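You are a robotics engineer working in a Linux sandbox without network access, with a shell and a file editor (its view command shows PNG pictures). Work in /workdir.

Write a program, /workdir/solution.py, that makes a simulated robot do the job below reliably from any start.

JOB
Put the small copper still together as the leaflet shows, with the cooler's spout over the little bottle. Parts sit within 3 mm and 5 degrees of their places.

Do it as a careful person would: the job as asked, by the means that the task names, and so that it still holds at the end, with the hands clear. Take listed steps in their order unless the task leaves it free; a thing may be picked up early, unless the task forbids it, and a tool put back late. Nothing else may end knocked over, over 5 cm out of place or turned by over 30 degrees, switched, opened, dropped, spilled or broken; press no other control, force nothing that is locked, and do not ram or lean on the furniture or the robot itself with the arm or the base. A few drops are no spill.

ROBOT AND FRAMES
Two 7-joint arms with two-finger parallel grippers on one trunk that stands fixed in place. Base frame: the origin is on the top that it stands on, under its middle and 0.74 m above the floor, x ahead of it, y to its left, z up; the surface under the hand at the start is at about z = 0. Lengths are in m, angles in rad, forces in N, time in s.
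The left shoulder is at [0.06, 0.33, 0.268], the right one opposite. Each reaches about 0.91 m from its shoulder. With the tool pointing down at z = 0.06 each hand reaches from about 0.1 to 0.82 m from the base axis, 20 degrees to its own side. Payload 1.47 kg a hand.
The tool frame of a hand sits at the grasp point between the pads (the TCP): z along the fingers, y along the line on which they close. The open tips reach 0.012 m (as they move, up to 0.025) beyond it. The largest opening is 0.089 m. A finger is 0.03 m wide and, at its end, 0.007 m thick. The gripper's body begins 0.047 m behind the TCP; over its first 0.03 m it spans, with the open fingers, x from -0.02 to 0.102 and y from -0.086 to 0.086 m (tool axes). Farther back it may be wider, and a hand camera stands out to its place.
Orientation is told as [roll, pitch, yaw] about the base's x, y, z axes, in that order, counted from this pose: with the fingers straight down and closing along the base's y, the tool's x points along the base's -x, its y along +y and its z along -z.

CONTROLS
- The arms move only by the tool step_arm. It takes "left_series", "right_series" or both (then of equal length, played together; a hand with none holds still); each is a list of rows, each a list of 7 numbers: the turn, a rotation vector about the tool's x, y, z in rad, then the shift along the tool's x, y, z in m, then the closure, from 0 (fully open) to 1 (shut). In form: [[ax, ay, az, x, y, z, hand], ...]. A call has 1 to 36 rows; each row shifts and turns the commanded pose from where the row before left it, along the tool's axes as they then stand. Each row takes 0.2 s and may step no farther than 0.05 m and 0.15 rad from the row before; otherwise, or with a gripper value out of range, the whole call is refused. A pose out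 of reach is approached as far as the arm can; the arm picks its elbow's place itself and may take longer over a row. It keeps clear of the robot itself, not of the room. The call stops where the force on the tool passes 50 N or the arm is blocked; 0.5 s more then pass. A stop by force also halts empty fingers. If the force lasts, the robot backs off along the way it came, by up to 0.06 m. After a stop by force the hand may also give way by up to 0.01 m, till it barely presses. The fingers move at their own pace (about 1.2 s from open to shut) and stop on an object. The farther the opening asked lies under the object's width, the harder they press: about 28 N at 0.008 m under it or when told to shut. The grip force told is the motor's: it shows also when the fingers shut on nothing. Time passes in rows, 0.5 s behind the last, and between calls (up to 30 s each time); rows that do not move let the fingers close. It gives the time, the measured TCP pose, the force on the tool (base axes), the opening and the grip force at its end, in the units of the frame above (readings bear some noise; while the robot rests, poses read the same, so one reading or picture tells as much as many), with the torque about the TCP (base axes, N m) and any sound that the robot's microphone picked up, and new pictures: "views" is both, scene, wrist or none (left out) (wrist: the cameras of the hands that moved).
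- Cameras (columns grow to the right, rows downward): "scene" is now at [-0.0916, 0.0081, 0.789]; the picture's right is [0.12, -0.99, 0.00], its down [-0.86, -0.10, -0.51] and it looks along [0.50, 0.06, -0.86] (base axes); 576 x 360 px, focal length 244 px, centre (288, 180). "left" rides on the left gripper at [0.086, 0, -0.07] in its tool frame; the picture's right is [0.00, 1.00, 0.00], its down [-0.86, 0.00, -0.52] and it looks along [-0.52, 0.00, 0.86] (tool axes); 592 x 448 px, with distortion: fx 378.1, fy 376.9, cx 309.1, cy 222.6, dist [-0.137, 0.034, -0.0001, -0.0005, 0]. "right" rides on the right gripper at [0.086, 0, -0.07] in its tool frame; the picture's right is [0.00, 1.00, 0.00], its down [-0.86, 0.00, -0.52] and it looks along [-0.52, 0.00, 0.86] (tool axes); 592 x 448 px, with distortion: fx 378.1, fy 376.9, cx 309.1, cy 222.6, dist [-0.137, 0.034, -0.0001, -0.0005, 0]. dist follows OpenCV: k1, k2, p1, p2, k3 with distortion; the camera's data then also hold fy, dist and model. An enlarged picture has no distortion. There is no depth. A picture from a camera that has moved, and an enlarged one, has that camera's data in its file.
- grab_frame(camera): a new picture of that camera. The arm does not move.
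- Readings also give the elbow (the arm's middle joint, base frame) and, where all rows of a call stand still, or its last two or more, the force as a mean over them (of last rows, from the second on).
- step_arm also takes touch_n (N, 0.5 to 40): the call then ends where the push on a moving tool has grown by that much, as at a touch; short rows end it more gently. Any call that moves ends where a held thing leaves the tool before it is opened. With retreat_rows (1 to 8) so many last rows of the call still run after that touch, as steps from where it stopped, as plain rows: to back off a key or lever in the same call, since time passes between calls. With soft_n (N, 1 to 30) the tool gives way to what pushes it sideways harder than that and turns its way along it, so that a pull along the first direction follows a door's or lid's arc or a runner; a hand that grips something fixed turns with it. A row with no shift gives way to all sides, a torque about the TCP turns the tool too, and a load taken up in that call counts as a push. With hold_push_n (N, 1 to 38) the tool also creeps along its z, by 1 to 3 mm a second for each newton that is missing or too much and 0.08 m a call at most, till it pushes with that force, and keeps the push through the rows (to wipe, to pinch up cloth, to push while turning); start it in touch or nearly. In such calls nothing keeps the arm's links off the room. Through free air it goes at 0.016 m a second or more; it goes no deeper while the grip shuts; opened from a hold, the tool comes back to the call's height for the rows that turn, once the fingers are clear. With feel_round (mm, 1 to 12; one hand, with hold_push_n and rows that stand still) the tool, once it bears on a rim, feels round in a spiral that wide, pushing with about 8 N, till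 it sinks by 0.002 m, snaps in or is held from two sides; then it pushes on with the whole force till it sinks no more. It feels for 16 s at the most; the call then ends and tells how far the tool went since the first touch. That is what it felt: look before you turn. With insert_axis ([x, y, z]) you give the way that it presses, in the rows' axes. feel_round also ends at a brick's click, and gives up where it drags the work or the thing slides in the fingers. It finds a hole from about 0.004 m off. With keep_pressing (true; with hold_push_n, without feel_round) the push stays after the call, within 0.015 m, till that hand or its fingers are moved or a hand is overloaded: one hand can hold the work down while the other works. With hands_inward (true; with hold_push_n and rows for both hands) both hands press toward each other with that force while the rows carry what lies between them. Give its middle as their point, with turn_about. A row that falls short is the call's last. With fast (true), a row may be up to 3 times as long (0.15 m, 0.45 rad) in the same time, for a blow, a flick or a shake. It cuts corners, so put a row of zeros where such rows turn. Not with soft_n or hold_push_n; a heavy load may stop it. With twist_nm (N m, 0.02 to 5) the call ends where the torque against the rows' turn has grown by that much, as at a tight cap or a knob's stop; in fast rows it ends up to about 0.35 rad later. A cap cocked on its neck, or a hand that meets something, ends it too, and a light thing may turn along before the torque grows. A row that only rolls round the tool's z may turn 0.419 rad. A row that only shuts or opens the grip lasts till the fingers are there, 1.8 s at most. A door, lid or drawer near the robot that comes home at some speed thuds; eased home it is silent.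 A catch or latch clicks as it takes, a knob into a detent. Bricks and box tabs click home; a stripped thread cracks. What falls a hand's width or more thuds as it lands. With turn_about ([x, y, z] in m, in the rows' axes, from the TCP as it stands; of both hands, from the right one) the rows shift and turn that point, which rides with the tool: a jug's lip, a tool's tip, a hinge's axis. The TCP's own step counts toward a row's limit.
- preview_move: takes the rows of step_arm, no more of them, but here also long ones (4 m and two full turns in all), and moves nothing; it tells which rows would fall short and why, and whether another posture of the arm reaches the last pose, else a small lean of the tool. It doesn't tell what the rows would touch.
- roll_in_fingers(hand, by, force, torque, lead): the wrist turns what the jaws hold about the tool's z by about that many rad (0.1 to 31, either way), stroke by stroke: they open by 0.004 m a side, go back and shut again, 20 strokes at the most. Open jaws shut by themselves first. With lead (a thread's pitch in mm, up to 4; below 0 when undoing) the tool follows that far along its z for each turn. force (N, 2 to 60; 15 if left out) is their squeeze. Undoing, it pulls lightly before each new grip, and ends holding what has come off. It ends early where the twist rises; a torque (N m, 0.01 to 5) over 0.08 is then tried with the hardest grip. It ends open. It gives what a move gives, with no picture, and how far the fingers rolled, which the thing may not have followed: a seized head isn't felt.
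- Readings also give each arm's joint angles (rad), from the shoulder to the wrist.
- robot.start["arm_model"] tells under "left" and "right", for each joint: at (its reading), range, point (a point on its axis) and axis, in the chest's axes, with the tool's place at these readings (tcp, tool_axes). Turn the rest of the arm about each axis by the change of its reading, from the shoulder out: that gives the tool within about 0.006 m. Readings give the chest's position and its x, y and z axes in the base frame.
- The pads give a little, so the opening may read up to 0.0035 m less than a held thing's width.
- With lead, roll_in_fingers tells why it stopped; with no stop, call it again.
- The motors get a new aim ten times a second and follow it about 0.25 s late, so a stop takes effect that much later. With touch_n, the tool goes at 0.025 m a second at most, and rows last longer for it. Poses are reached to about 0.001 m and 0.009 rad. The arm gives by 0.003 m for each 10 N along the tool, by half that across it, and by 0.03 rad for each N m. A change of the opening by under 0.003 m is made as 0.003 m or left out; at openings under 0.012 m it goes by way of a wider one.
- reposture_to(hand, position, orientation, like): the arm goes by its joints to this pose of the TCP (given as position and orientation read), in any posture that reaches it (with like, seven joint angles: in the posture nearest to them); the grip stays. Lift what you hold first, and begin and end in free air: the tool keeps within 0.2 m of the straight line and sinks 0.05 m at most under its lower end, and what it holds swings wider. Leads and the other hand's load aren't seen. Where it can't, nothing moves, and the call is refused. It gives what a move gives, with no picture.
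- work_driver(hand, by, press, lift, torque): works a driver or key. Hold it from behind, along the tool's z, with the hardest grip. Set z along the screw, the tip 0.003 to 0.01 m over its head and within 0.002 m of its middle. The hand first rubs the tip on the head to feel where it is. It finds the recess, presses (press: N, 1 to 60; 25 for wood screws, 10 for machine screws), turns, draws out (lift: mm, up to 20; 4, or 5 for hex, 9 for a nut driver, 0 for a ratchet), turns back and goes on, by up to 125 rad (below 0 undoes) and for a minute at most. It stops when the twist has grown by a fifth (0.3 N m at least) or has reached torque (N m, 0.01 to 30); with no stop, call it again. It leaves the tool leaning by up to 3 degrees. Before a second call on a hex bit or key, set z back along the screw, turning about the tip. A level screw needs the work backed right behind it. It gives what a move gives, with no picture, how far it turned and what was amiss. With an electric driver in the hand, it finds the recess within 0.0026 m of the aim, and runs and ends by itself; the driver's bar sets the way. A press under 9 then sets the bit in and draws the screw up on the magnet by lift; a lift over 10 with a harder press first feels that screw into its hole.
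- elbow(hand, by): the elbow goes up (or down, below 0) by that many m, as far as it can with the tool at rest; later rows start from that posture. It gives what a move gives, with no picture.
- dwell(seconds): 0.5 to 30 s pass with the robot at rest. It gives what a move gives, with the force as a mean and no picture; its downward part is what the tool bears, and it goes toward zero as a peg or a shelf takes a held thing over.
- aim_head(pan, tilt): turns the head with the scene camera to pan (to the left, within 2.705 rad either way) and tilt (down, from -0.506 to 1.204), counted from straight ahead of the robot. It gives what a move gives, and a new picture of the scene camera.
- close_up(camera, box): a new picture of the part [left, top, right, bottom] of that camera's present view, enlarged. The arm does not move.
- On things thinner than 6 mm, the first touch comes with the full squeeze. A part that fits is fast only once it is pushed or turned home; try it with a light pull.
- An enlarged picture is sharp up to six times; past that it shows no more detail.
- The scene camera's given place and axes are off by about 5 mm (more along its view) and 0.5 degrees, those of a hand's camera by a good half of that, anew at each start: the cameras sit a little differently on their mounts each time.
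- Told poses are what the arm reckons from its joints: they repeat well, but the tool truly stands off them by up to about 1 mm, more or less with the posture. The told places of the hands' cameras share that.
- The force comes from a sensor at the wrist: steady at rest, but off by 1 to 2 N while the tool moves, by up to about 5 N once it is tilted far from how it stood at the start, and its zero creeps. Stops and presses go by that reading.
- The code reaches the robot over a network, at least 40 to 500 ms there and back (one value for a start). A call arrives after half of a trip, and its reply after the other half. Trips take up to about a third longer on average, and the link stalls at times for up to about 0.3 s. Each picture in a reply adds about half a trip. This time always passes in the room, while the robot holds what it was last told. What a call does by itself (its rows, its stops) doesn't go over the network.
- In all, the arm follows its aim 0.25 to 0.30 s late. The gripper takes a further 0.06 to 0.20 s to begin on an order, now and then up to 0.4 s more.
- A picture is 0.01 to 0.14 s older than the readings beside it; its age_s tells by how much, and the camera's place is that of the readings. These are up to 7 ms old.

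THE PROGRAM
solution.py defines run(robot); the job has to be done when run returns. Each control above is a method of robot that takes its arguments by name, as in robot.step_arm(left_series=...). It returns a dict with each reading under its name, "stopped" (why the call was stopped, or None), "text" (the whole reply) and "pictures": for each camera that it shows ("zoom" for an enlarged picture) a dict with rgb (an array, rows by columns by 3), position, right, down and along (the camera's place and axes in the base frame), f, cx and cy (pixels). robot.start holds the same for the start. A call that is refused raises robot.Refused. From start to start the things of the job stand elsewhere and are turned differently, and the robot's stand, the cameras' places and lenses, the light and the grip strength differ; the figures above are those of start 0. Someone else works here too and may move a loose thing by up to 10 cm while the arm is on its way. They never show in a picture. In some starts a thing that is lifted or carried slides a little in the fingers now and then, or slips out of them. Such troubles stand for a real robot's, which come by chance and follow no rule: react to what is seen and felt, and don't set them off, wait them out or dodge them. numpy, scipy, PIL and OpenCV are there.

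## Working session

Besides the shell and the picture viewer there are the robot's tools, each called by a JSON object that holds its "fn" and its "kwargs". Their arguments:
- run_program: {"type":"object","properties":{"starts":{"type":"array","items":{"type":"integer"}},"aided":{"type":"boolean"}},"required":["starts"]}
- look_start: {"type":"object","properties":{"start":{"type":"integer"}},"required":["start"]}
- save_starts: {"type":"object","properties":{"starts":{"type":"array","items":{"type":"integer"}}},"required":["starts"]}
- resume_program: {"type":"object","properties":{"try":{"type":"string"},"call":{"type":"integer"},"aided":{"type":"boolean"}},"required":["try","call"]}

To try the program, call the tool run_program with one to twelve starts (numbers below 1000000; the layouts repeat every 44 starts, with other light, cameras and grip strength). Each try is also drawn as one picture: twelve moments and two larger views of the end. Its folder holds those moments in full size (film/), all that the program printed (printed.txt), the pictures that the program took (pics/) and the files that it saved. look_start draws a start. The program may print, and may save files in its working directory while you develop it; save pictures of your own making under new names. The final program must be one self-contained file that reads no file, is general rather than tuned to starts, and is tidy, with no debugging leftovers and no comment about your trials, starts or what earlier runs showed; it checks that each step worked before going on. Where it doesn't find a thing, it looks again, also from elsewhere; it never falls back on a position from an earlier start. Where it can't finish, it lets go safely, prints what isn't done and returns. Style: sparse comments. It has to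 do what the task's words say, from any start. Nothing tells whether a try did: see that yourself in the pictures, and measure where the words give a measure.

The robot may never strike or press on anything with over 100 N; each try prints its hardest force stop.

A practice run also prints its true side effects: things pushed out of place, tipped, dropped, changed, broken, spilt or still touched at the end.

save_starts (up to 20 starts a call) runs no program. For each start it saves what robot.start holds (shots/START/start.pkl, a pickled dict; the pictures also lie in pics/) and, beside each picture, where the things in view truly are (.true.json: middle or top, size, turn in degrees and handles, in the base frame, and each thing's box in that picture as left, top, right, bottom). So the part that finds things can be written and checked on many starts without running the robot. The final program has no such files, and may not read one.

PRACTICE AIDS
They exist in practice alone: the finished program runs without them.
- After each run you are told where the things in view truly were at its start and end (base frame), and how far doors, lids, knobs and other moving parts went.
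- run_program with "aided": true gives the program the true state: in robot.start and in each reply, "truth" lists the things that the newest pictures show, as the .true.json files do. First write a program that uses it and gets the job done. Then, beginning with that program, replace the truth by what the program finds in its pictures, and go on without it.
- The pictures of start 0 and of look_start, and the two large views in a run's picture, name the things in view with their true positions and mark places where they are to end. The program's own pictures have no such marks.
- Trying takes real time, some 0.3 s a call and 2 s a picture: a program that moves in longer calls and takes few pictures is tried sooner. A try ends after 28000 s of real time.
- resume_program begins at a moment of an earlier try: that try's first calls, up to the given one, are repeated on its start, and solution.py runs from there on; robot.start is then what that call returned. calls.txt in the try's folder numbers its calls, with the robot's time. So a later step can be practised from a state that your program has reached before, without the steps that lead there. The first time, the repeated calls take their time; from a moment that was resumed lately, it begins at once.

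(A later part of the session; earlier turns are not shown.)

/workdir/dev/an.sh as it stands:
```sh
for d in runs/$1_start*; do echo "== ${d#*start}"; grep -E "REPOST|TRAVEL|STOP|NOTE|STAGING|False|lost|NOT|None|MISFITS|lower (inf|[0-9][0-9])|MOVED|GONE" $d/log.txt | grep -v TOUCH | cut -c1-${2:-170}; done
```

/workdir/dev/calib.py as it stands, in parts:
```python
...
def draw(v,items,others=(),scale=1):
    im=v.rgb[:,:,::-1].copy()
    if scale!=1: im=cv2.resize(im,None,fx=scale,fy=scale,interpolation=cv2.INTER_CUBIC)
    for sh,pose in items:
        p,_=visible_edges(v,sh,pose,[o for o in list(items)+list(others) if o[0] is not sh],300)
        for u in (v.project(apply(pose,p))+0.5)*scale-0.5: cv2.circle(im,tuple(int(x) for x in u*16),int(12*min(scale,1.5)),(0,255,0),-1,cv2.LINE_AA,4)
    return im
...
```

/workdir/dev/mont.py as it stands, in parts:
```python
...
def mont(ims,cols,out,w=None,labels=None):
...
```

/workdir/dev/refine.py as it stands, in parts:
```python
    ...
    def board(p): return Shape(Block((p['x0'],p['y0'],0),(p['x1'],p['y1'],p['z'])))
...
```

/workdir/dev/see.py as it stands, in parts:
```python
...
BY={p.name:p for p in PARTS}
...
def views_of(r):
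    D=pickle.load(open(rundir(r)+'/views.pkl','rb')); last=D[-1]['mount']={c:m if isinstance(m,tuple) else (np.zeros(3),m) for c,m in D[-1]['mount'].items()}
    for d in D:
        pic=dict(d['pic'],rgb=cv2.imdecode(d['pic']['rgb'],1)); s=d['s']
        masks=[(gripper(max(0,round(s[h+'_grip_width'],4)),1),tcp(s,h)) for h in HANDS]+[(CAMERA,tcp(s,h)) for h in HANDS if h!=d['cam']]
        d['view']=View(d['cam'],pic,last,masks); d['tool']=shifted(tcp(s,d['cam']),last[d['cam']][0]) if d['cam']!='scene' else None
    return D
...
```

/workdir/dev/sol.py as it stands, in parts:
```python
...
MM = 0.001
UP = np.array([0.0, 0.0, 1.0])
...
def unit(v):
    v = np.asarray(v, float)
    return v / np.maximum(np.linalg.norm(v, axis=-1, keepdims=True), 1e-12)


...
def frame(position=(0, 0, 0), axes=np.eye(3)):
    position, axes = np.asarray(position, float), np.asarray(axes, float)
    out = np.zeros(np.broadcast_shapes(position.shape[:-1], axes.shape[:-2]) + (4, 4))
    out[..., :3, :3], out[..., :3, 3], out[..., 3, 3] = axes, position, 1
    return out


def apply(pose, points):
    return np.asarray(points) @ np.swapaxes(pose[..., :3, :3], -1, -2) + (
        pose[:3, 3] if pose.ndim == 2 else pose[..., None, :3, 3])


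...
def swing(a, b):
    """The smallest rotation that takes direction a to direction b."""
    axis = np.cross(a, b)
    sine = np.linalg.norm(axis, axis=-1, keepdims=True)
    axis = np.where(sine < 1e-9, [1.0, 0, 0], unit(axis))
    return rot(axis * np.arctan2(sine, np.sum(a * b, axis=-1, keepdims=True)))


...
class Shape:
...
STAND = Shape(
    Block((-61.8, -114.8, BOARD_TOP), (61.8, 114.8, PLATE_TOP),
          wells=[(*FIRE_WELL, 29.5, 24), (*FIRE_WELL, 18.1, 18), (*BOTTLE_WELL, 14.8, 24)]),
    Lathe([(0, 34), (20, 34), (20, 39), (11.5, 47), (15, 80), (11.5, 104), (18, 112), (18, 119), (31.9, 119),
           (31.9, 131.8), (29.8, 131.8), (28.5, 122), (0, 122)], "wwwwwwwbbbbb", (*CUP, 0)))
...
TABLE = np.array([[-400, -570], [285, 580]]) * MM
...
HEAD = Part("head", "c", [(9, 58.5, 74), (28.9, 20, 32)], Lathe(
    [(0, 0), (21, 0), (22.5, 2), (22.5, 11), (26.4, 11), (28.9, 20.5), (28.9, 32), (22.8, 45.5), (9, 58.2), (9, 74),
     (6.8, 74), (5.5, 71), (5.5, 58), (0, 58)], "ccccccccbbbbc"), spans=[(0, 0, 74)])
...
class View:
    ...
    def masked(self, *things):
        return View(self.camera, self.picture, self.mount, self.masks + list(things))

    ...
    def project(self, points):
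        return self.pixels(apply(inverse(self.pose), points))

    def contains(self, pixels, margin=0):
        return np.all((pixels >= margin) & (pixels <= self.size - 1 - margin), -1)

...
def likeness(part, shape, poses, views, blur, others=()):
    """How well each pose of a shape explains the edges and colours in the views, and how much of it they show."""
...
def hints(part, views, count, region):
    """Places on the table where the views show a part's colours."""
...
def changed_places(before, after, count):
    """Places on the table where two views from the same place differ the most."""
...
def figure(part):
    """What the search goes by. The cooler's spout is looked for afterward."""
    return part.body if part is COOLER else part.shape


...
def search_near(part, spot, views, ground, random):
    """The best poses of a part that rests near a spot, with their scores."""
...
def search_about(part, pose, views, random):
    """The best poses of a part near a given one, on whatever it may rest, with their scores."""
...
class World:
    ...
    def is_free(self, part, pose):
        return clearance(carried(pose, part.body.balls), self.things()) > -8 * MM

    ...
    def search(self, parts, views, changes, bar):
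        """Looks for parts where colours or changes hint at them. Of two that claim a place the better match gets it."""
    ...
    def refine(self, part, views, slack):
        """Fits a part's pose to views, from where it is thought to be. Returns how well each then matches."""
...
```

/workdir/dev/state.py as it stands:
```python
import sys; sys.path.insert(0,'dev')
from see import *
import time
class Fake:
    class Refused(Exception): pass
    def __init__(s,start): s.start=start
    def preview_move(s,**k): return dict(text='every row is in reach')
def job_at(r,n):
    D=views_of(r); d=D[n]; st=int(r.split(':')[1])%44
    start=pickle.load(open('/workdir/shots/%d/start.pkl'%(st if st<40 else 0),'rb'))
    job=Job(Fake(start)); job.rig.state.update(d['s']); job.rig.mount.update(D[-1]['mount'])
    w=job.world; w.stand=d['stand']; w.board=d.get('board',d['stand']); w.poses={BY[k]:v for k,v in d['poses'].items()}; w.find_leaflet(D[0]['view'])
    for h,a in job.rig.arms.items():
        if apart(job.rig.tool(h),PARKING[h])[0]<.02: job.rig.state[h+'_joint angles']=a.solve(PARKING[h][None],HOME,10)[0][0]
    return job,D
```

{"fn": "run_program", "kwargs": {"starts": [103,105,106,108,109,111,112,113], "aided": true}}

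```text
start 103: the program ran to its end; ended at 1141 s after 549 calls; force stops 0; side effects: none; picture: runs/038_start103/film.png
truly, at the start (base frame, m): spirit burner middle [0.344, 0.256, 0.034], turned -127.0 degrees; fire drum middle [0.211, 0.392, 0.033], turned 2.0 degrees; copper boiler middle [0.515, 0.216, 0.048], turned -59.0 degrees; brass lavender column middle [0.429, 0.387, 0.038], turned -63.0 degrees; copper onion head middle [0.154, -0.018, 0.024], turned -81.0 degrees; little bottle middle [0.193, -0.193, 0.03], turned -32.0 degrees; copper cooler middle [0.313, -0.25, 0.06], turned -90.0 degrees; swan neck pipe middle [0.44, -0.185, 0.061], turned -90.0 degrees; still stand middle [0.355, 0.065, 0.072], turned -90.0 degrees; still leaflet middle [0.609, -0.233, 0.133], turned -92.0 degrees; still board middle [0.365, 0.065, 0.032], turned -90.0 degrees
truly, at the end (base frame, m): spirit burner middle [0.361, 0.125, 0.04], turned -124.0 degrees; fire drum middle [0.36, 0.125, 0.052], turned 20.0 degrees; copper boiler middle [0.36, 0.124, 0.112], turned -33.0 degrees; brass lavender column middle [0.36, 0.124, 0.168], turned -58.0 degrees; copper onion head middle [0.609, 0.457, 0.024], turned 132.0 degrees; little bottle middle [0.193, -0.193, 0.03], turned -32.0 degrees; copper cooler middle [0.313, -0.25, 0.06], turned -90.0 degrees; swan neck pipe middle [0.44, -0.185, 0.061], turned -90.0 degrees
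truly, parts that move: egg timer dial turns from 0 (shut) to 300 (open) degrees: 0 at the start, 0 to 0 on the way, 0 at the end; fruit cabinet fifth third drawer slides from 0 (shut) to 296 (open) mm: 0 at the start, 0 to 0 on the way, 0 at the end
Stopped: the head won't go into place. Not in place: head, bottle, cooler, pipe.

start 105: the program ran to its end; ended at 491 s after 247 calls; force stops 0; side effects: none; picture: runs/038_start105/film.png
truly, at the start (base frame, m): spirit burner middle [0.277, 0.277, 0.034], turned 102.0 degrees; fire drum middle [0.157, 0.242, 0.028], turned -65.0 degrees; copper boiler middle [0.342, 0.155, 0.054], turned 170.0 degrees; brass lavender column middle [0.427, 0.262, 0.038], turned 42.0 degrees; copper onion head middle [0.207, -0.205, 0.049], turned 137.0 degrees; little bottle middle [0.261, -0.281, 0.042], turned -139.0 degrees; copper cooler middle [0.263, -0.35, 0.06], turned -90.0 degrees; swan neck pipe middle [0.39, -0.285, 0.061], turned -90.0 degrees; still stand middle [0.305, -0.035, 0.072], turned -90.0 degrees; still leaflet middle [0.57, -0.302, 0.133], turned -86.0 degrees; still board middle [0.315, -0.035, 0.032], turned -90.0 degrees
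truly, at the end (base frame, m): spirit burner middle [0.31, 0.026, 0.04], turned 101.0 degrees; fire drum middle [0.311, 0.025, 0.052], turned 180.0 degrees; copper boiler middle [0.312, 0.025, 0.112], turned 172.0 degrees; brass lavender column middle [0.311, 0.025, 0.168], turned 42.0 degrees; copper onion head middle [0.31, 0.025, 0.219], turned 140.0 degrees; little bottle middle [0.269, -0.105, 0.054], turned -121.0 degrees; copper cooler middle [0.31, -0.105, 0.17], turned -90.0 degrees; swan neck pipe middle [0.318, -0.04, 0.251], turned -82.0 degrees
truly, parts that move: fruit cabinet fifth third drawer slides from 0 (shut) to 296 (open) mm: 0 at the start, 0 to 0 on the way, 0 at the end; egg timer dial turns from 0 (shut) to 300 (open) degrees: 0 at the start, 0 to 0 on the way, 0 at the end
The still is assembled.

start 106: the program ran to its end; ended at 889 s after 371 calls; force stops 0; side effects: none; picture: runs/038_start106/film.png
truly, at the start (base frame, m): spirit burner middle [0.319, 0.37, 0.034], turned -96.0 degrees; copper boiler middle [0.437, 0.365, 0.054], turned 26.0 degrees; brass lavender column middle [0.228, 0.335, 0.038], turned 147.0 degrees; copper onion head middle [0.095, 0.105, 0.024], turned 86.0 degrees; little bottle middle [0.158, -0.101, 0.03], turned -67.0 degrees; copper cooler middle [0.263, -0.15, 0.06], turned -90.0 degrees; swan neck pipe middle [0.39, -0.085, 0.061], turned -90.0 degrees; still leaflet middle [0.559, -0.124, 0.133], turned -90.0 degrees; still stand middle [0.305, 0.165, 0.072], turned -90.0 degrees; still board middle [0.315, 0.165, 0.032], turned -90.0 degrees
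truly, at the end (base frame, m): spirit burner middle [0.311, 0.225, 0.04], turned -156.0 degrees; fire drum middle [0.311, 0.225, 0.052], turned 88.0 degrees; copper boiler middle [0.311, 0.225, 0.112], turned 23.0 degrees; brass lavender column middle [0.311, 0.225, 0.168], turned 143.0 degrees; copper onion head middle [0.311, 0.225, 0.219], turned -145.0 degrees; little bottle middle [0.269, 0.094, 0.054], turned -69.0 degrees; copper cooler middle [0.31, 0.094, 0.17], turned -90.0 degrees; swan neck pipe middle [0.319, 0.159, 0.251], turned -83.0 degrees
truly, parts that move: fruit cabinet fifth third drawer slides from 0 (shut) to 296 (open) mm: 0 at the start, 0 to 0 on the way, 0 at the end
The still is assembled.

start 108: the program ran to its end; ended at 705 s after 285 calls; force stops 0; side effects: none; picture: runs/038_start108/film.png
truly, at the start (base frame, m): spirit burner middle [0.198, 0.085, 0.034], turned -127.0 degrees; fire drum middle [0.215, 0.445, 0.035], turned 3.0 degrees; copper boiler middle [0.462, 0.26, 0.048], turned -61.0 degrees; brass lavender column middle [0.33, 0.318, 0.038], turned 87.0 degrees; copper onion head middle [0.199, -0.119, 0.049], turned -173.0 degrees; little bottle middle [0.162, -0.191, 0.03], turned 101.0 degrees; copper cooler middle [0.263, -0.25, 0.06], turned -90.0 degrees; swan neck pipe middle [0.39, -0.185, 0.061], turned -90.0 degrees; still leaflet middle [0.575, -0.266, 0.133], turned -88.0 degrees; still stand middle [0.305, 0.065, 0.072], turned -90.0 degrees; still board middle [0.315, 0.065, 0.032], turned -90.0 degrees
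truly, at the end (base frame, m): fire drum middle [0.311, 0.125, 0.052], turned -38.0 degrees; copper boiler middle [0.311, 0.124, 0.112], turned -12.0 degrees; brass lavender column middle [0.311, 0.124, 0.168], turned 90.0 degrees; copper onion head middle [0.311, 0.124, 0.219], turned -166.0 degrees; little bottle middle [0.269, -0.006, 0.054], turned -122.0 degrees; copper cooler middle [0.31, -0.005, 0.17], turned -90.0 degrees; swan neck pipe middle [0.319, 0.059, 0.251], turned -83.0 degrees
truly, parts that move: fruit cabinet fifth third drawer slides from 0 (shut) to 296 (open) mm: 0 at the start, 0 to 0 on the way, 0 at the end
The still is assembled.

start 109: the program ran to its end; ended at 630 s after 279 calls; force stops 0; side effects: none; picture: runs/038_start109/film.png
truly, at the start (base frame, m): spirit burner middle [0.254, 0.122, 0.034], turned -42.0 degrees; fire drum middle [0.225, 0.316, 0.036], turned -48.0 degrees; copper boiler middle [0.445, 0.229, 0.054], turned -134.0 degrees; brass lavender column middle [0.467, 0.348, 0.038], turned 155.0 degrees; copper onion head middle [0.167, -0.083, 0.028], turned 90.0 degrees; little bottle middle [0.186, -0.206, 0.014], turned 90.0 degrees; copper cooler middle [0.313, -0.3, 0.06], turned -90.0 degrees; swan neck pipe middle [0.44, -0.235, 0.061], turned -90.0 degrees; still leaflet middle [0.607, -0.256, 0.133], turned -91.0 degrees; still stand middle [0.355, 0.015, 0.072], turned -90.0 degrees; still board middle [0.365, 0.015, 0.032], turned -90.0 degrees
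truly, at the end (base frame, m): fire drum middle [0.359, 0.075, 0.052], turned 178.0 degrees; copper boiler middle [0.359, 0.074, 0.112], turned -134.0 degrees; brass lavender column middle [0.36, 0.074, 0.168], turned 160.0 degrees; copper onion head middle [0.361, 0.074, 0.219], turned 100.0 degrees; little bottle middle [0.319, -0.055, 0.054], turned -38.0 degrees; copper cooler middle [0.36, -0.055, 0.17], turned -90.0 degrees; swan neck pipe middle [0.369, 0.009, 0.251], turned -83.0 degrees
truly, parts that move: fruit cabinet fifth third drawer slides from 0 (shut) to 296 (open) mm: 0 at the start, 0 to 0 on the way, 0 at the end; egg timer dial turns from 0 (shut) to 300 (open) degrees: 0 at the start, 0 to 0 on the way, 0 at the end
The still is assembled.

start 111: the program ran to its end; ended at 880 s after 395 calls; force stops 0; side effects: none; picture: runs/038_start111/film.png
truly, at the start (base frame, m): spirit burner middle [0.21, 0.267, 0.034], turned 34.0 degrees; fire drum middle [0.205, 0.375, 0.04], turned 119.0 degrees; copper boiler middle [0.363, 0.27, 0.054], turned 156.0 degrees; brass lavender column middle [0.428, 0.373, 0.038], turned 174.0 degrees; copper onion head middle [0.255, -0.105, 0.049], turned -90.0 degrees; little bottle middle [0.172, -0.185, 0.03], turned -111.0 degrees; copper cooler middle [0.263, -0.25, 0.06], turned -90.0 degrees; swan neck pipe middle [0.39, -0.185, 0.061], turned -90.0 degrees; still stand middle [0.305, 0.065, 0.072], turned -90.0 degrees; still leaflet middle [0.566, -0.245, 0.133], turned -92.0 degrees; still board middle [0.315, 0.065, 0.032], turned -90.0 degrees
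truly, at the end (base frame, m): spirit burner middle [0.31, 0.125, 0.04], turned 23.0 degrees; fire drum middle [0.31, 0.125, 0.052], turned 118.0 degrees; copper boiler middle [0.31, 0.125, 0.112], turned 157.0 degrees; brass lavender column middle [0.311, 0.124, 0.168], turned 179.0 degrees; copper onion head middle [0.311, 0.125, 0.219], turned -85.0 degrees; little bottle middle [0.269, -0.006, 0.054], turned 39.0 degrees; copper cooler middle [0.31, -0.005, 0.17], turned -91.0 degrees; swan neck pipe middle [0.318, 0.06, 0.251], turned -83.0 degrees
truly, parts that move: fruit cabinet fifth third drawer slides from 0 (shut) to 296 (open) mm: 0 at the start, 0 to 0 on the way, 0 at the end; egg timer dial turns from 0 (shut) to 300 (open) degrees: 0 at the start, 0 to 0 on the way, 0 at the end
The still is assembled.

start 112: the program ran to its end; ended at 693 s after 341 calls; force stops 0; side effects: none; picture: runs/038_start112/film.png
truly, at the start (base frame, m): spirit burner middle [0.207, 0.247, 0.017], turned -90.0 degrees; fire drum middle [0.306, 0.441, 0.04], turned -26.0 degrees; copper boiler middle [0.512, 0.267, 0.048], turned 58.0 degrees; brass lavender column middle [0.394, 0.406, 0.038], turned 65.0 degrees; copper onion head middle [0.305, -0.055, 0.049], turned -90.0 degrees; little bottle middle [0.29, -0.13, 0.042], turned -90.0 degrees; copper cooler middle [0.313, -0.2, 0.06], turned -90.0 degrees; swan neck pipe middle [0.44, -0.135, 0.061], turned -90.0 degrees; still stand middle [0.355, 0.115, 0.072], turned -90.0 degrees; still board middle [0.365, 0.115, 0.032], turned -90.0 degrees; still leaflet middle [0.608, -0.196, 0.133], turned -89.0 degrees
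truly, at the end (base frame, m): fire drum middle [0.36, 0.174, 0.052], turned -32.0 degrees; copper boiler middle [0.361, 0.173, 0.112], turned 100.0 degrees; brass lavender column middle [0.361, 0.174, 0.168], turned 65.0 degrees; copper onion head middle [0.361, 0.174, 0.219], turned -90.0 degrees; little bottle middle [0.318, 0.044, 0.054], turned -33.0 degrees; copper cooler middle [0.36, 0.046, 0.17], turned -91.0 degrees; swan neck pipe middle [0.369, 0.11, 0.251], turned -83.0 degrees
truly, parts that move: fruit cabinet fifth third drawer slides from 0 (shut) to 296 (open) mm: 0 at the start, 0 to 0 on the way, 0 at the end; egg timer dial turns from 0 (shut) to 300 (open) degrees: 0 at the start, 0 to 0 on the way, 0 at the end
The still is assembled.

start 113: the program ran to its end; ended at 636 s after 309 calls; force stops 0; side effects: none; picture: runs/038_start113/film.png
truly, at the start (base frame, m): spirit burner middle [0.334, 0.297, 0.034], turned 8.0 degrees; fire drum middle [0.199, 0.322, 0.028], turned 108.0 degrees; copper boiler middle [0.42, 0.255, 0.054], turned -90.0 degrees; brass lavender column middle [0.549, 0.383, 0.026], turned -99.0 degrees; copper onion head middle [0.292, -0.104, 0.049], turned -93.0 degrees; little bottle middle [0.225, -0.14, 0.03], turned -105.0 degrees; copper cooler middle [0.313, -0.25, 0.06], turned -90.0 degrees; swan neck pipe middle [0.44, -0.185, 0.061], turned -90.0 degrees; still stand middle [0.355, 0.065, 0.072], turned -90.0 degrees; still board middle [0.365, 0.065, 0.032], turned -90.0 degrees; still leaflet middle [0.633, -0.196, 0.133], turned -89.0 degrees
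truly, at the end (base frame, m): spirit burner middle [0.36, 0.124, 0.04], turned 4.0 degrees; fire drum middle [0.36, 0.124, 0.052], turned 101.0 degrees; copper boiler middle [0.361, 0.125, 0.112], turned -85.0 degrees; brass lavender column middle [0.36, 0.125, 0.168], turned 113.0 degrees; copper onion head middle [0.361, 0.125, 0.219], turned -94.0 degrees; little bottle middle [0.319, -0.004, 0.054], turned -76.0 degrees; copper cooler middle [0.36, -0.004, 0.17], turned -91.0 degrees; swan neck pipe middle [0.369, 0.06, 0.251], turned -83.0 degrees
truly, parts that move: egg timer dial turns from 0 (shut) to 300 (open) degrees: 0 at the start, 0 to 0 on the way, 0 at the end; fruit cabinet fifth third drawer slides from 0 (shut) to 296 (open) mm: 0 at the start, 0 to 0 on the way, 0 at the end
The still is assembled.
```

```bash
cd /workdir && bash dev/an.sh 038 150 | head -120
```

```text
== 103
 734 106 PLAN head 149s l w58 c9.5 pick (170 -19 40) lean 12 to -146 cam 5 place (416 298 49) lean 15 to -90 cam -90 STAGING head
 760 115       STOP step_arm stopped in row 3 (left hand): the held thing left the tool
 760 115   TRAVEL FAILED left (416 298 104) lean 15 to -90 cam -90 [ 0.4 -0.1  0.9  2.5 -0.2  0.7  1.6]
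 779 122 PUT head False misfit inf lost
1076 143 PLAN head 220s l w58 c10.3 pick (171 -18 40) lean 24 to -101 cam -162 place (416 298 49) lean 15 to -90 cam 90 STAGING head
1219 176       STOP step_arm stopped in row 27 (left hand): the held thing left the tool
1219 176       NOTE heard: thud
1219 176   TRAVEL FAILED left (354 118 276) lean 30 to -135 cam -135 [ 0.2 -0.5 -0.3  2.7  0.6  0.9 -2.3]
1231 182 PUT head False misfit inf lost
1301 203   found head NOT
1365 217   found head NOT
1547 257   found head NOT
1614 271   found head NOT
1687 287   found head NOT
1766 308   found head NOT
1834 322   found head NOT
1907 338   found head NOT
1973 359   found head NOT
2024 373   found head NOT
2085 389   found head NOT
== 105
 962 196 MISFITS 0.29 0.19 0.68 0.56 0.21 0.14 0.12 0.17
== 106
 834 106 PLAN head 212s l w58 c10.7 pick (113 103 40) lean 19 to -69 cam 12 place (365 444 48) lean 30 to 90 cam 90 STAGING head
 859 115       STOP step_arm stopped in row 4 (left hand): the held thing left the tool
 860 115   TRAVEL FAILED left (365 444 103) lean 30 to 90 cam 90 [-0.1 -1.3  1.3  2.6  1.   1.6  0.6]
 877 122 PUT head False misfit inf lost
1090 151       STOP step_arm stopped in row 4 (left hand): the held thing left the tool
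1090 151   TRAVEL FAILED left (314 232 271) lean 90 to 60 cam -120 [ 1.8 -0.6 -0.   3.1 -0.6  0.9 -0.7]
1110 158 PUT head False misfit inf lost
1319 178 PLAN head 130s l w58 c11.6 pick (117 102 43) lean 21 to -24 cam -170 place (365 445 50) lean 45 to 90 cam -90 STAGING head
1785 291 MISFITS 0.34 0.33 0.37 0.35 0.29 0.46 0.36 0.40
== 108
1246 221 MISFITS 0.23 0.45 0.40 0.43 0.33 0.17 0.14 0.21
== 109
 780 133 PLAN bottle 27s l w28 c6.5 pick (186 -201 33) lean 22 to 149 cam -176 place (306 288 41) lean 75 to 60 cam -120 STAGING bottle
1195 226 MISFITS 0.27 0.29 0.27 0.15 0.24 0.40 0.20 0.23
== 111
 721 138 stock STAND 0.55 0.2 pipe 0.84 cool 0.84 bott 0.89 head 0.03 GONE colu 0.87 | undone 4
 843 167       STOP step_arm stopped in row 9 (left hand): the held thing left the tool
 843 167   TRAVEL FAILED left (269 -6 152) lean 0 to -180 cam 180 [ 0.4  0.2  0.9  2.2 -0.2  0.8 -1.8]
 861 173 PUT bottle False misfit inf lost
1174 194 PLAN bottle 230s r w28 c11.1 pick (16 -116 36) lean 14 to 164 cam -110 place (249 -142 46) lean 15 to 45 cam 135 STAGING bottle
1298 217 PLAN bottle 29s l w28 c4.2 pick (245 -141 47) lean 30 to 135 cam 135 place (286 337 46) lean 60 to 60 cam -120 STAGING bottle
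1337 227   TRAVEL FAILED left (286 337 101) lean 60 to 60 cam -120 [-1.9  1.2  2.7  3.1 -0.1  0.7 -2.2]
1691 310 MISFITS 0.22 0.14 0.29 0.35 0.36 0.40 0.24 0.21
== 112
 449  24 PLAN burner 197s l w35 c10.4 pick (222 245 37) lean 16 to -25 cam 1 place (441 509 37) lean 15 to -45 cam -45 STAGING burner
 573  48 PLAN burner 21s l w35 c5.0 pick (425 530 30) lean 61 to 135 cam -45 place (407 508 33) lean 30 to -60 cam -60 STAGING burner
1068 184 stock STAND 0.60 0.5 pipe 0.88 cool 1.08 bott 0.89 head 0.03 GONE colu 0.92 | undone 4
1412 272 MISFITS 0.39 0.50 0.65 0.55 0.31 0.42 0.20 0.18
== 113
 238  24   found column NOT
1162 234 MISFITS 0.22 0.29 0.38 0.33 0.27 0.31 0.43 0.19
```

View /workdir/runs/038_start103/film.png

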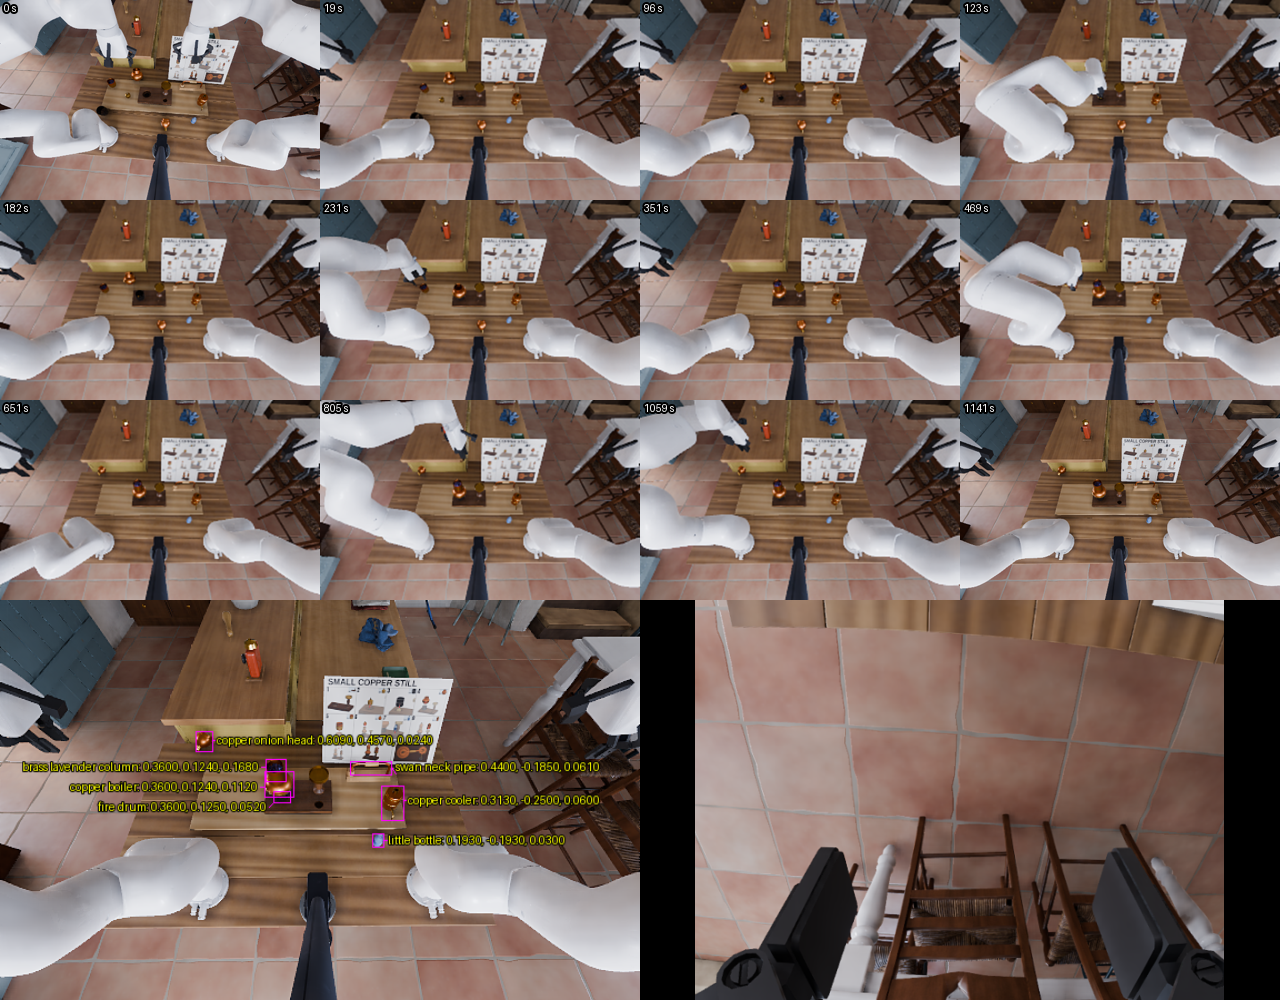

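```bash
cd /workdir && grep -E "search|found|stock" runs/038_start103/log.txt | tail -32 | cut -c1-200; cat > dev/srch2.py <<'EOF'
import sys; sys.path.insert(0,'dev')
from state import *
r=sys.argv[1]; ns=eval(sys.argv[2]); part=BY[sys.argv[3]]; earlier=int(sys.argv[4])
job,D=job_at(r,ns[-1]); w=job.world; views=[D[n]['view'] for n in ns]
w.poses.pop(part,None)
name=[k for k in D[-1]['truth'] if part.name in k][0]; print(D[ns[-1]]['truth'][name])
ch=changed_places(D[earlier]['view'],views[0],3); print('changes',ch*1e3)
vs=[v.masked((Shape(STAND.solids[1]),w.stand)) for v in views]
h=hints(part,vs,12,TABLE+w.board[:2,3]); print('hints',h*1e3)
c=np.array(D[-1]['truth'][name]['centre'])
for v,n in zip(vs,ns): print(n,v.camera,v.project(c),v.contains(v.project(c)))
for s,p in search_near(part,c*[1,1,0]+[0,0,.03],vs,w.ground,w.random): print('%.2f'%s,apply(p,part.shape.middle)*1e3,p[:3,2],w.is_free(part,p))
w.search([part],views,ch,0.5)
if part in w.poses:
    p=w.poses[part]; print('found',apply(p,part.shape.middle)*1e3,p[:3,2],likeness(part,figure(part),p[None],vs,2),w.refine(part,vs,2*MM)*100)
EOF
```

```text
 848 143 search ['head'] views [35, 36, 37, 38, 39, 40, 41, 42, 43]
 856 143   found head (187.0 -10.9 40.2) tilt 116.2 to -168 score 0.94  |err [ 0.5 -1.1 -0.1] tilt 115 yaw -72.0
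 856 143 stock STAND 0.62 0.4 pipe 0.91 cool 1.08 bott 0.78 colu 0.99 | undone 4
1188 167 stock STAND 0.62 0.4 pipe 0.91 cool 1.07 bott 0.77 head 0.98 colu 0.99 | undone 4
1294 203 search ['head'] views [52, 53, 54, 55, 56, 57, 58, 59, 60]
1301 203   found head NOT
1353 217 search ['head'] views [52, 53, 54, 55, 56, 57, 58, 59, 60, 61, 62, 63, 64, 65, 66]
1365 217   found head NOT
1430 233 search ['head'] views [52, 53, 54, 55, 56, 57, 58, 59, 60, 61, 62, 63, 64, 65, 66, 67, 68, 69, 70, 71, 72]
1441 233   found head (617.9 467.6 11.4) tilt 44.1 to -94 score 0.48  |err [  6.9 -15.1  13.9] tilt 115 yaw 132.0
1441 233 stock STAND 0.62 0.4 pipe 0.91 cool 1.07 bott 0.77 colu 0.99 | undone 4
1541 257 search ['head'] views [74, 75, 76, 77, 78, 79, 80, 81, 82]
1547 257   found head NOT
1603 271 search ['head'] views [74, 75, 76, 77, 78, 79, 80, 81, 82, 83, 84, 85, 86, 87, 88]
1614 271   found head NOT
1678 287 search ['head'] views [74, 75, 76, 77, 78, 79, 80, 81, 82, 83, 84, 85, 86, 87, 88, 89, 90, 91, 92, 93, 94]
1687 287   found head NOT
1687 287 stock STAND 0.62 0.4 pipe 0.91 cool 1.08 bott 0.77 colu 1.00 | undone 4
1759 308 search ['head'] views [95, 96, 97, 98, 99, 100, 101, 102, 103]
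1766 308   found head NOT
1824 322 search ['head'] views [95, 96, 97, 98, 99, 100, 101, 102, 103, 104, 105, 106, 107, 108, 109]
1834 322   found head NOT
1898 338 search ['head'] views [95, 96, 97, 98, 99, 100, 101, 102, 103, 104, 105, 106, 107, 108, 109, 110, 111, 112, 113, 114, 115]
1907 338   found head NOT
1907 338 stock STAND 0.62 0.4 pipe 0.91 cool 1.07 bott 0.77 colu 0.99 | undone 4
1968 359 search ['head'] views [116, 117, 118, 119, 120, 121, 122, 123, 124]
1973 359   found head NOT
2017 373 search ['head'] views [116, 117, 118, 119, 120, 121, 122, 123, 124, 125, 126, 127, 128, 129, 130]
2024 373   found head NOT
2074 389 search ['head'] views [116, 117, 118, 119, 120, 121, 122, 123, 124, 125, 126, 127, 128, 129, 130, 131, 132, 133, 134, 135, 136]
2085 389   found head NOT
2085 389 stock STAND 0.62 0.4 pipe 0.91 cool 1.07 bott 0.77 colu 1.00 | undone 4
```

```bash
cd /workdir && export OMP_NUM_THREADS=1; python3 dev/srch2.py 038:103 "list(range(52,73))" head 47; python3 - <<'EOF'
import sys; sys.path.insert(0,'/workdir/dev')
from see import *
D=views_of('038:103'); ims=[];names=[]
c0=np.array([.609,.457,.024])
for n in range(52,73):
    v=D[n]['view']; c=v.project(c0).astype(int); r=int(.08*v.f/np.linalg.norm(c0-v.eye))
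    if v.contains(c):
        ims.append(np.pad(v.rgb[:,:,::-1],((r,r),(r,r),(0,0)))[c[1]:c[1]+2*r,c[0]:c[0]+2*r].copy()); names.append(str(n))
mont(ims,4,'/tmp/a.png',300,names)
EOF
```

```text
{'name': 'copper onion head', 'centre': [0.609, 0.457, 0.024], 'size': [0.058, 0.058, 0.074], 'yaw': 132.0, 'tilt': 115, 'foot_top_z': [-0.02, 0.068]}Traceback (most recent call last):
  File "/workdir/dev/srch2.py", line 7, in <module>
    ch=changed_places(D[earlier]['view'],views[0],3); print('changes',ch*1e3)
  File "/workdir/dev/sol.py", line 792, in changed_places
    change = np.linalg.norm(a - b - np.median(a - b, axis=(0, 1)), axis=-1) * before.clear * after.clear
                            ~~^~~
ValueError: operands could not be broadcast together with shapes (450,592,3) (360,576,3) 
```

View /tmp/a.png

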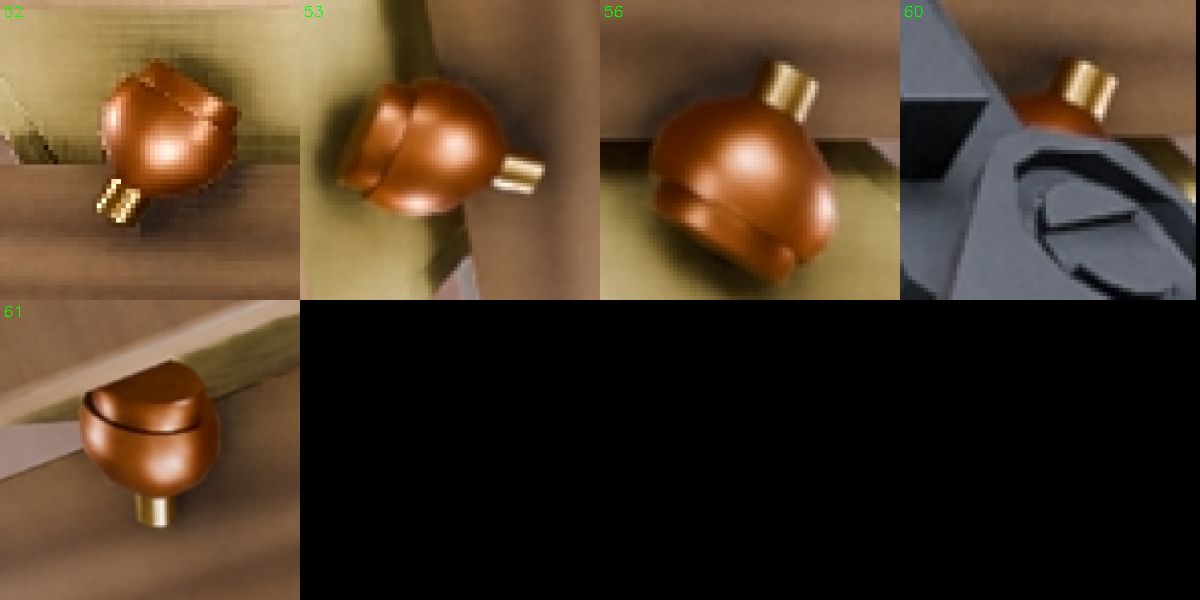

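```bash
cd /workdir && export OMP_NUM_THREADS=1; python3 dev/srch2.py 038:103 "list(range(52,73))" head 35 2>&1 | grep -v False$ ; python3 dev/srch2.py 038:103 "list(range(52,61))" head 35 2>&1 | tail -8
```

```text
{'name': 'copper onion head', 'centre': [0.609, 0.457, 0.024], 'size': [0.058, 0.058, 0.074], 'yaw': 132.0, 'tilt': 115, 'foot_top_z': [-0.02, 0.068]}
changes [[190.6 -17.7  30. ]
 [586.6 427.   30. ]
 [647.8 453.6  30. ]]
hints [[ 330.4 -250.6   20. ]
 [ 635.4  454.4   20. ]
 [ 370.4  129.4   20. ]
 [ 540.4 -330.6   20. ]
 [ 450.4 -135.6   20. ]
 [ 490.4  164.4   20. ]
 [ 445.4 -250.6   20. ]]
52 scene [82.9 79.4] True
53 left [119.6 306.7] True
56 left [555.1 394.9] True
60 right [556.  391.3] True
61 left [151.3 146.5] True
0.55 [608.4 453.7  42. ] [-0.5  0.2  0.8] True
0.54 [607.  456.8  27.5] [-0.9  0.4 -0.2] True
0.49 [624.2 449.2  42.2] [ 0.4 -0.1  0.9] True
found [605.9 450.8  42.6] [-0.6  0.1  0.8] (array([0.6]), array([5.])) [35.6 17.9  0.   0.  27.5  0.   0.   0.  38.  20.8 21.5  0.   0.   0.   0.  15.2  0.   0.   0.   0.   0. ]
58 right [-14.8 -73.7] False
59 right [ 588.1 -148.5] False
60 right [556.  391.3] True
0.52 [608.5 453.5  42.2] [-0.5  0.2  0.8] True
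0.50 [624.5 459.5  25.1] [ 0.6  0.7 -0.5] False
0.48 [605.2 453.6  29.8] [-1.   0.3  0.1] True
0.43 [621.5 452.1  42. ] [0.4 0.1 0.9] True
found [608.1 446.9  34.5] [-0.7 -0.4  0.6] (array([0.6]), array([3.4])) [48.9 28.3  0.   0.  29.8  0.   0.   0.  29.4]
```

```bash
cd /workdir && export OMP_NUM_THREADS=1; cat > /tmp/t.py <<'EOF'
import sys; sys.path.insert(0,'/workdir/dev')
from state import *
job,D=job_at('038:103',72); w=job.world; part=HEAD
ns=[52,53,56,61]; views=[D[n]['view'] for n in ns]
c0=np.array([.609,.457,.024])
for n in (52,60,66,72,95,136): print(n,D[n]['truth']['copper onion head']['centre'],D[n]['truth']['copper onion head']['yaw'])
g=frame(c0,swing(UP,unit([-.75,.5,-.42])))@frame(-part.shape.middle)
best=search_about(part,g,views,w.random)
for s,p in best: print('%.2f'%s,apply(p,part.shape.middle)*1e3,p[:3,2]*100,[ '%.2f'%likeness(part,part.shape,p[None],[v],2)[0][0] for v in views])
p=best[0][1]; ims=[]
for v in views:
    im=draw(v,[(part.shape,p)],scale=3); c=(v.project(c0)*3).astype(int); r=int(3*.07*v.f/np.linalg.norm(c0-v.eye))
    ims.append(np.pad(im,((r,r),(r,r),(0,0)))[c[1]:c[1]+2*r,c[0]:c[0]+2*r].copy())
mont(ims,4,'/tmp/a.png',350,list(map(str,ns)))
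EOF
python3 /tmp/t.py
```

```text
52 [0.609, 0.457, 0.024] 132.0
60 [0.609, 0.457, 0.024] 132.0
66 [0.609, 0.457, 0.024] 132.0
72 [0.609, 0.457, 0.024] 132.0
95 [0.609, 0.457, 0.024] 132.0
136 [0.609, 0.457, 0.024] 132.0
0.52 [609.4 457.5  22.9] [-76.2  49.2 -42.1] ['0.49', '0.48', '0.56', '0.71']
0.52 [619.1 457.3  18.7] [ 19.9  52.  -83.1] ['0.61', '0.60', '0.44', '0.60']
0.50 [604.6 453.5  30.7] [-93.9  34.3  -0.6] ['0.59', '0.61', '0.47', '0.51']
0.41 [616.1 460.2  25.9] [-10.4  89.3 -43.9] ['0.48', '0.44', '0.36', '0.50']
```

View /tmp/a.png

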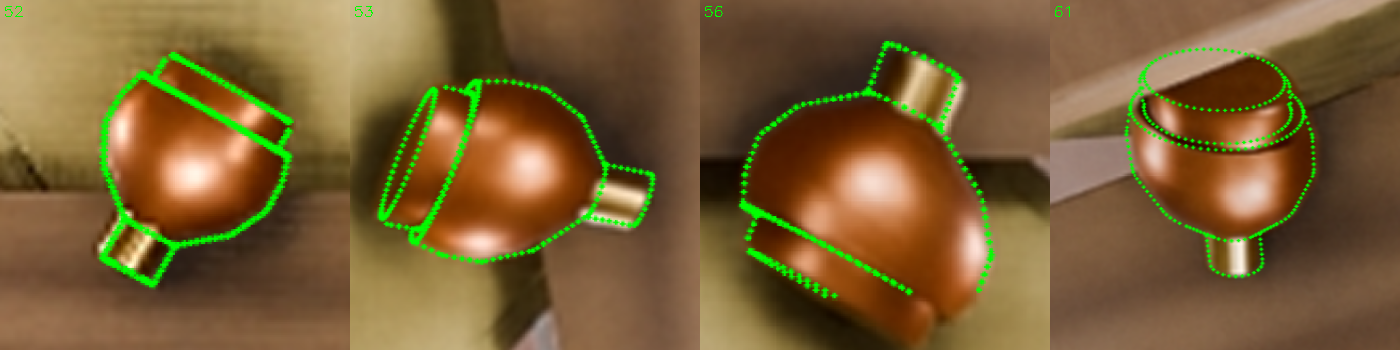

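```bash
cd /workdir && wc -l src/*.py && cat dev/build.sh && ls
```

```text
   307 src/a_geometry.py
   130 src/b_models.py
   236 src/c_edges.py
   198 src/d_search.py
    78 src/e_arm.py
   110 src/f_rig.py
   294 src/g_world.py
   337 src/h_plan.py
   312 src/i_job.py
  2002 total
#!/bin/bash
# build.sh: dev/sol.py only; build.sh trace: also solution.py with instrumentation; build.sh final: plain solution.py
cd /workdir; cat src/*.py > dev/sol.py
[ "$1" = trace ] && cat dev/sol.py dev/tracing.py > solution.py
[ "$1" = final ] && cp dev/sol.py solution.py
true
dev
pics
runs
shots
solution.py
src
start0
tab.py
```

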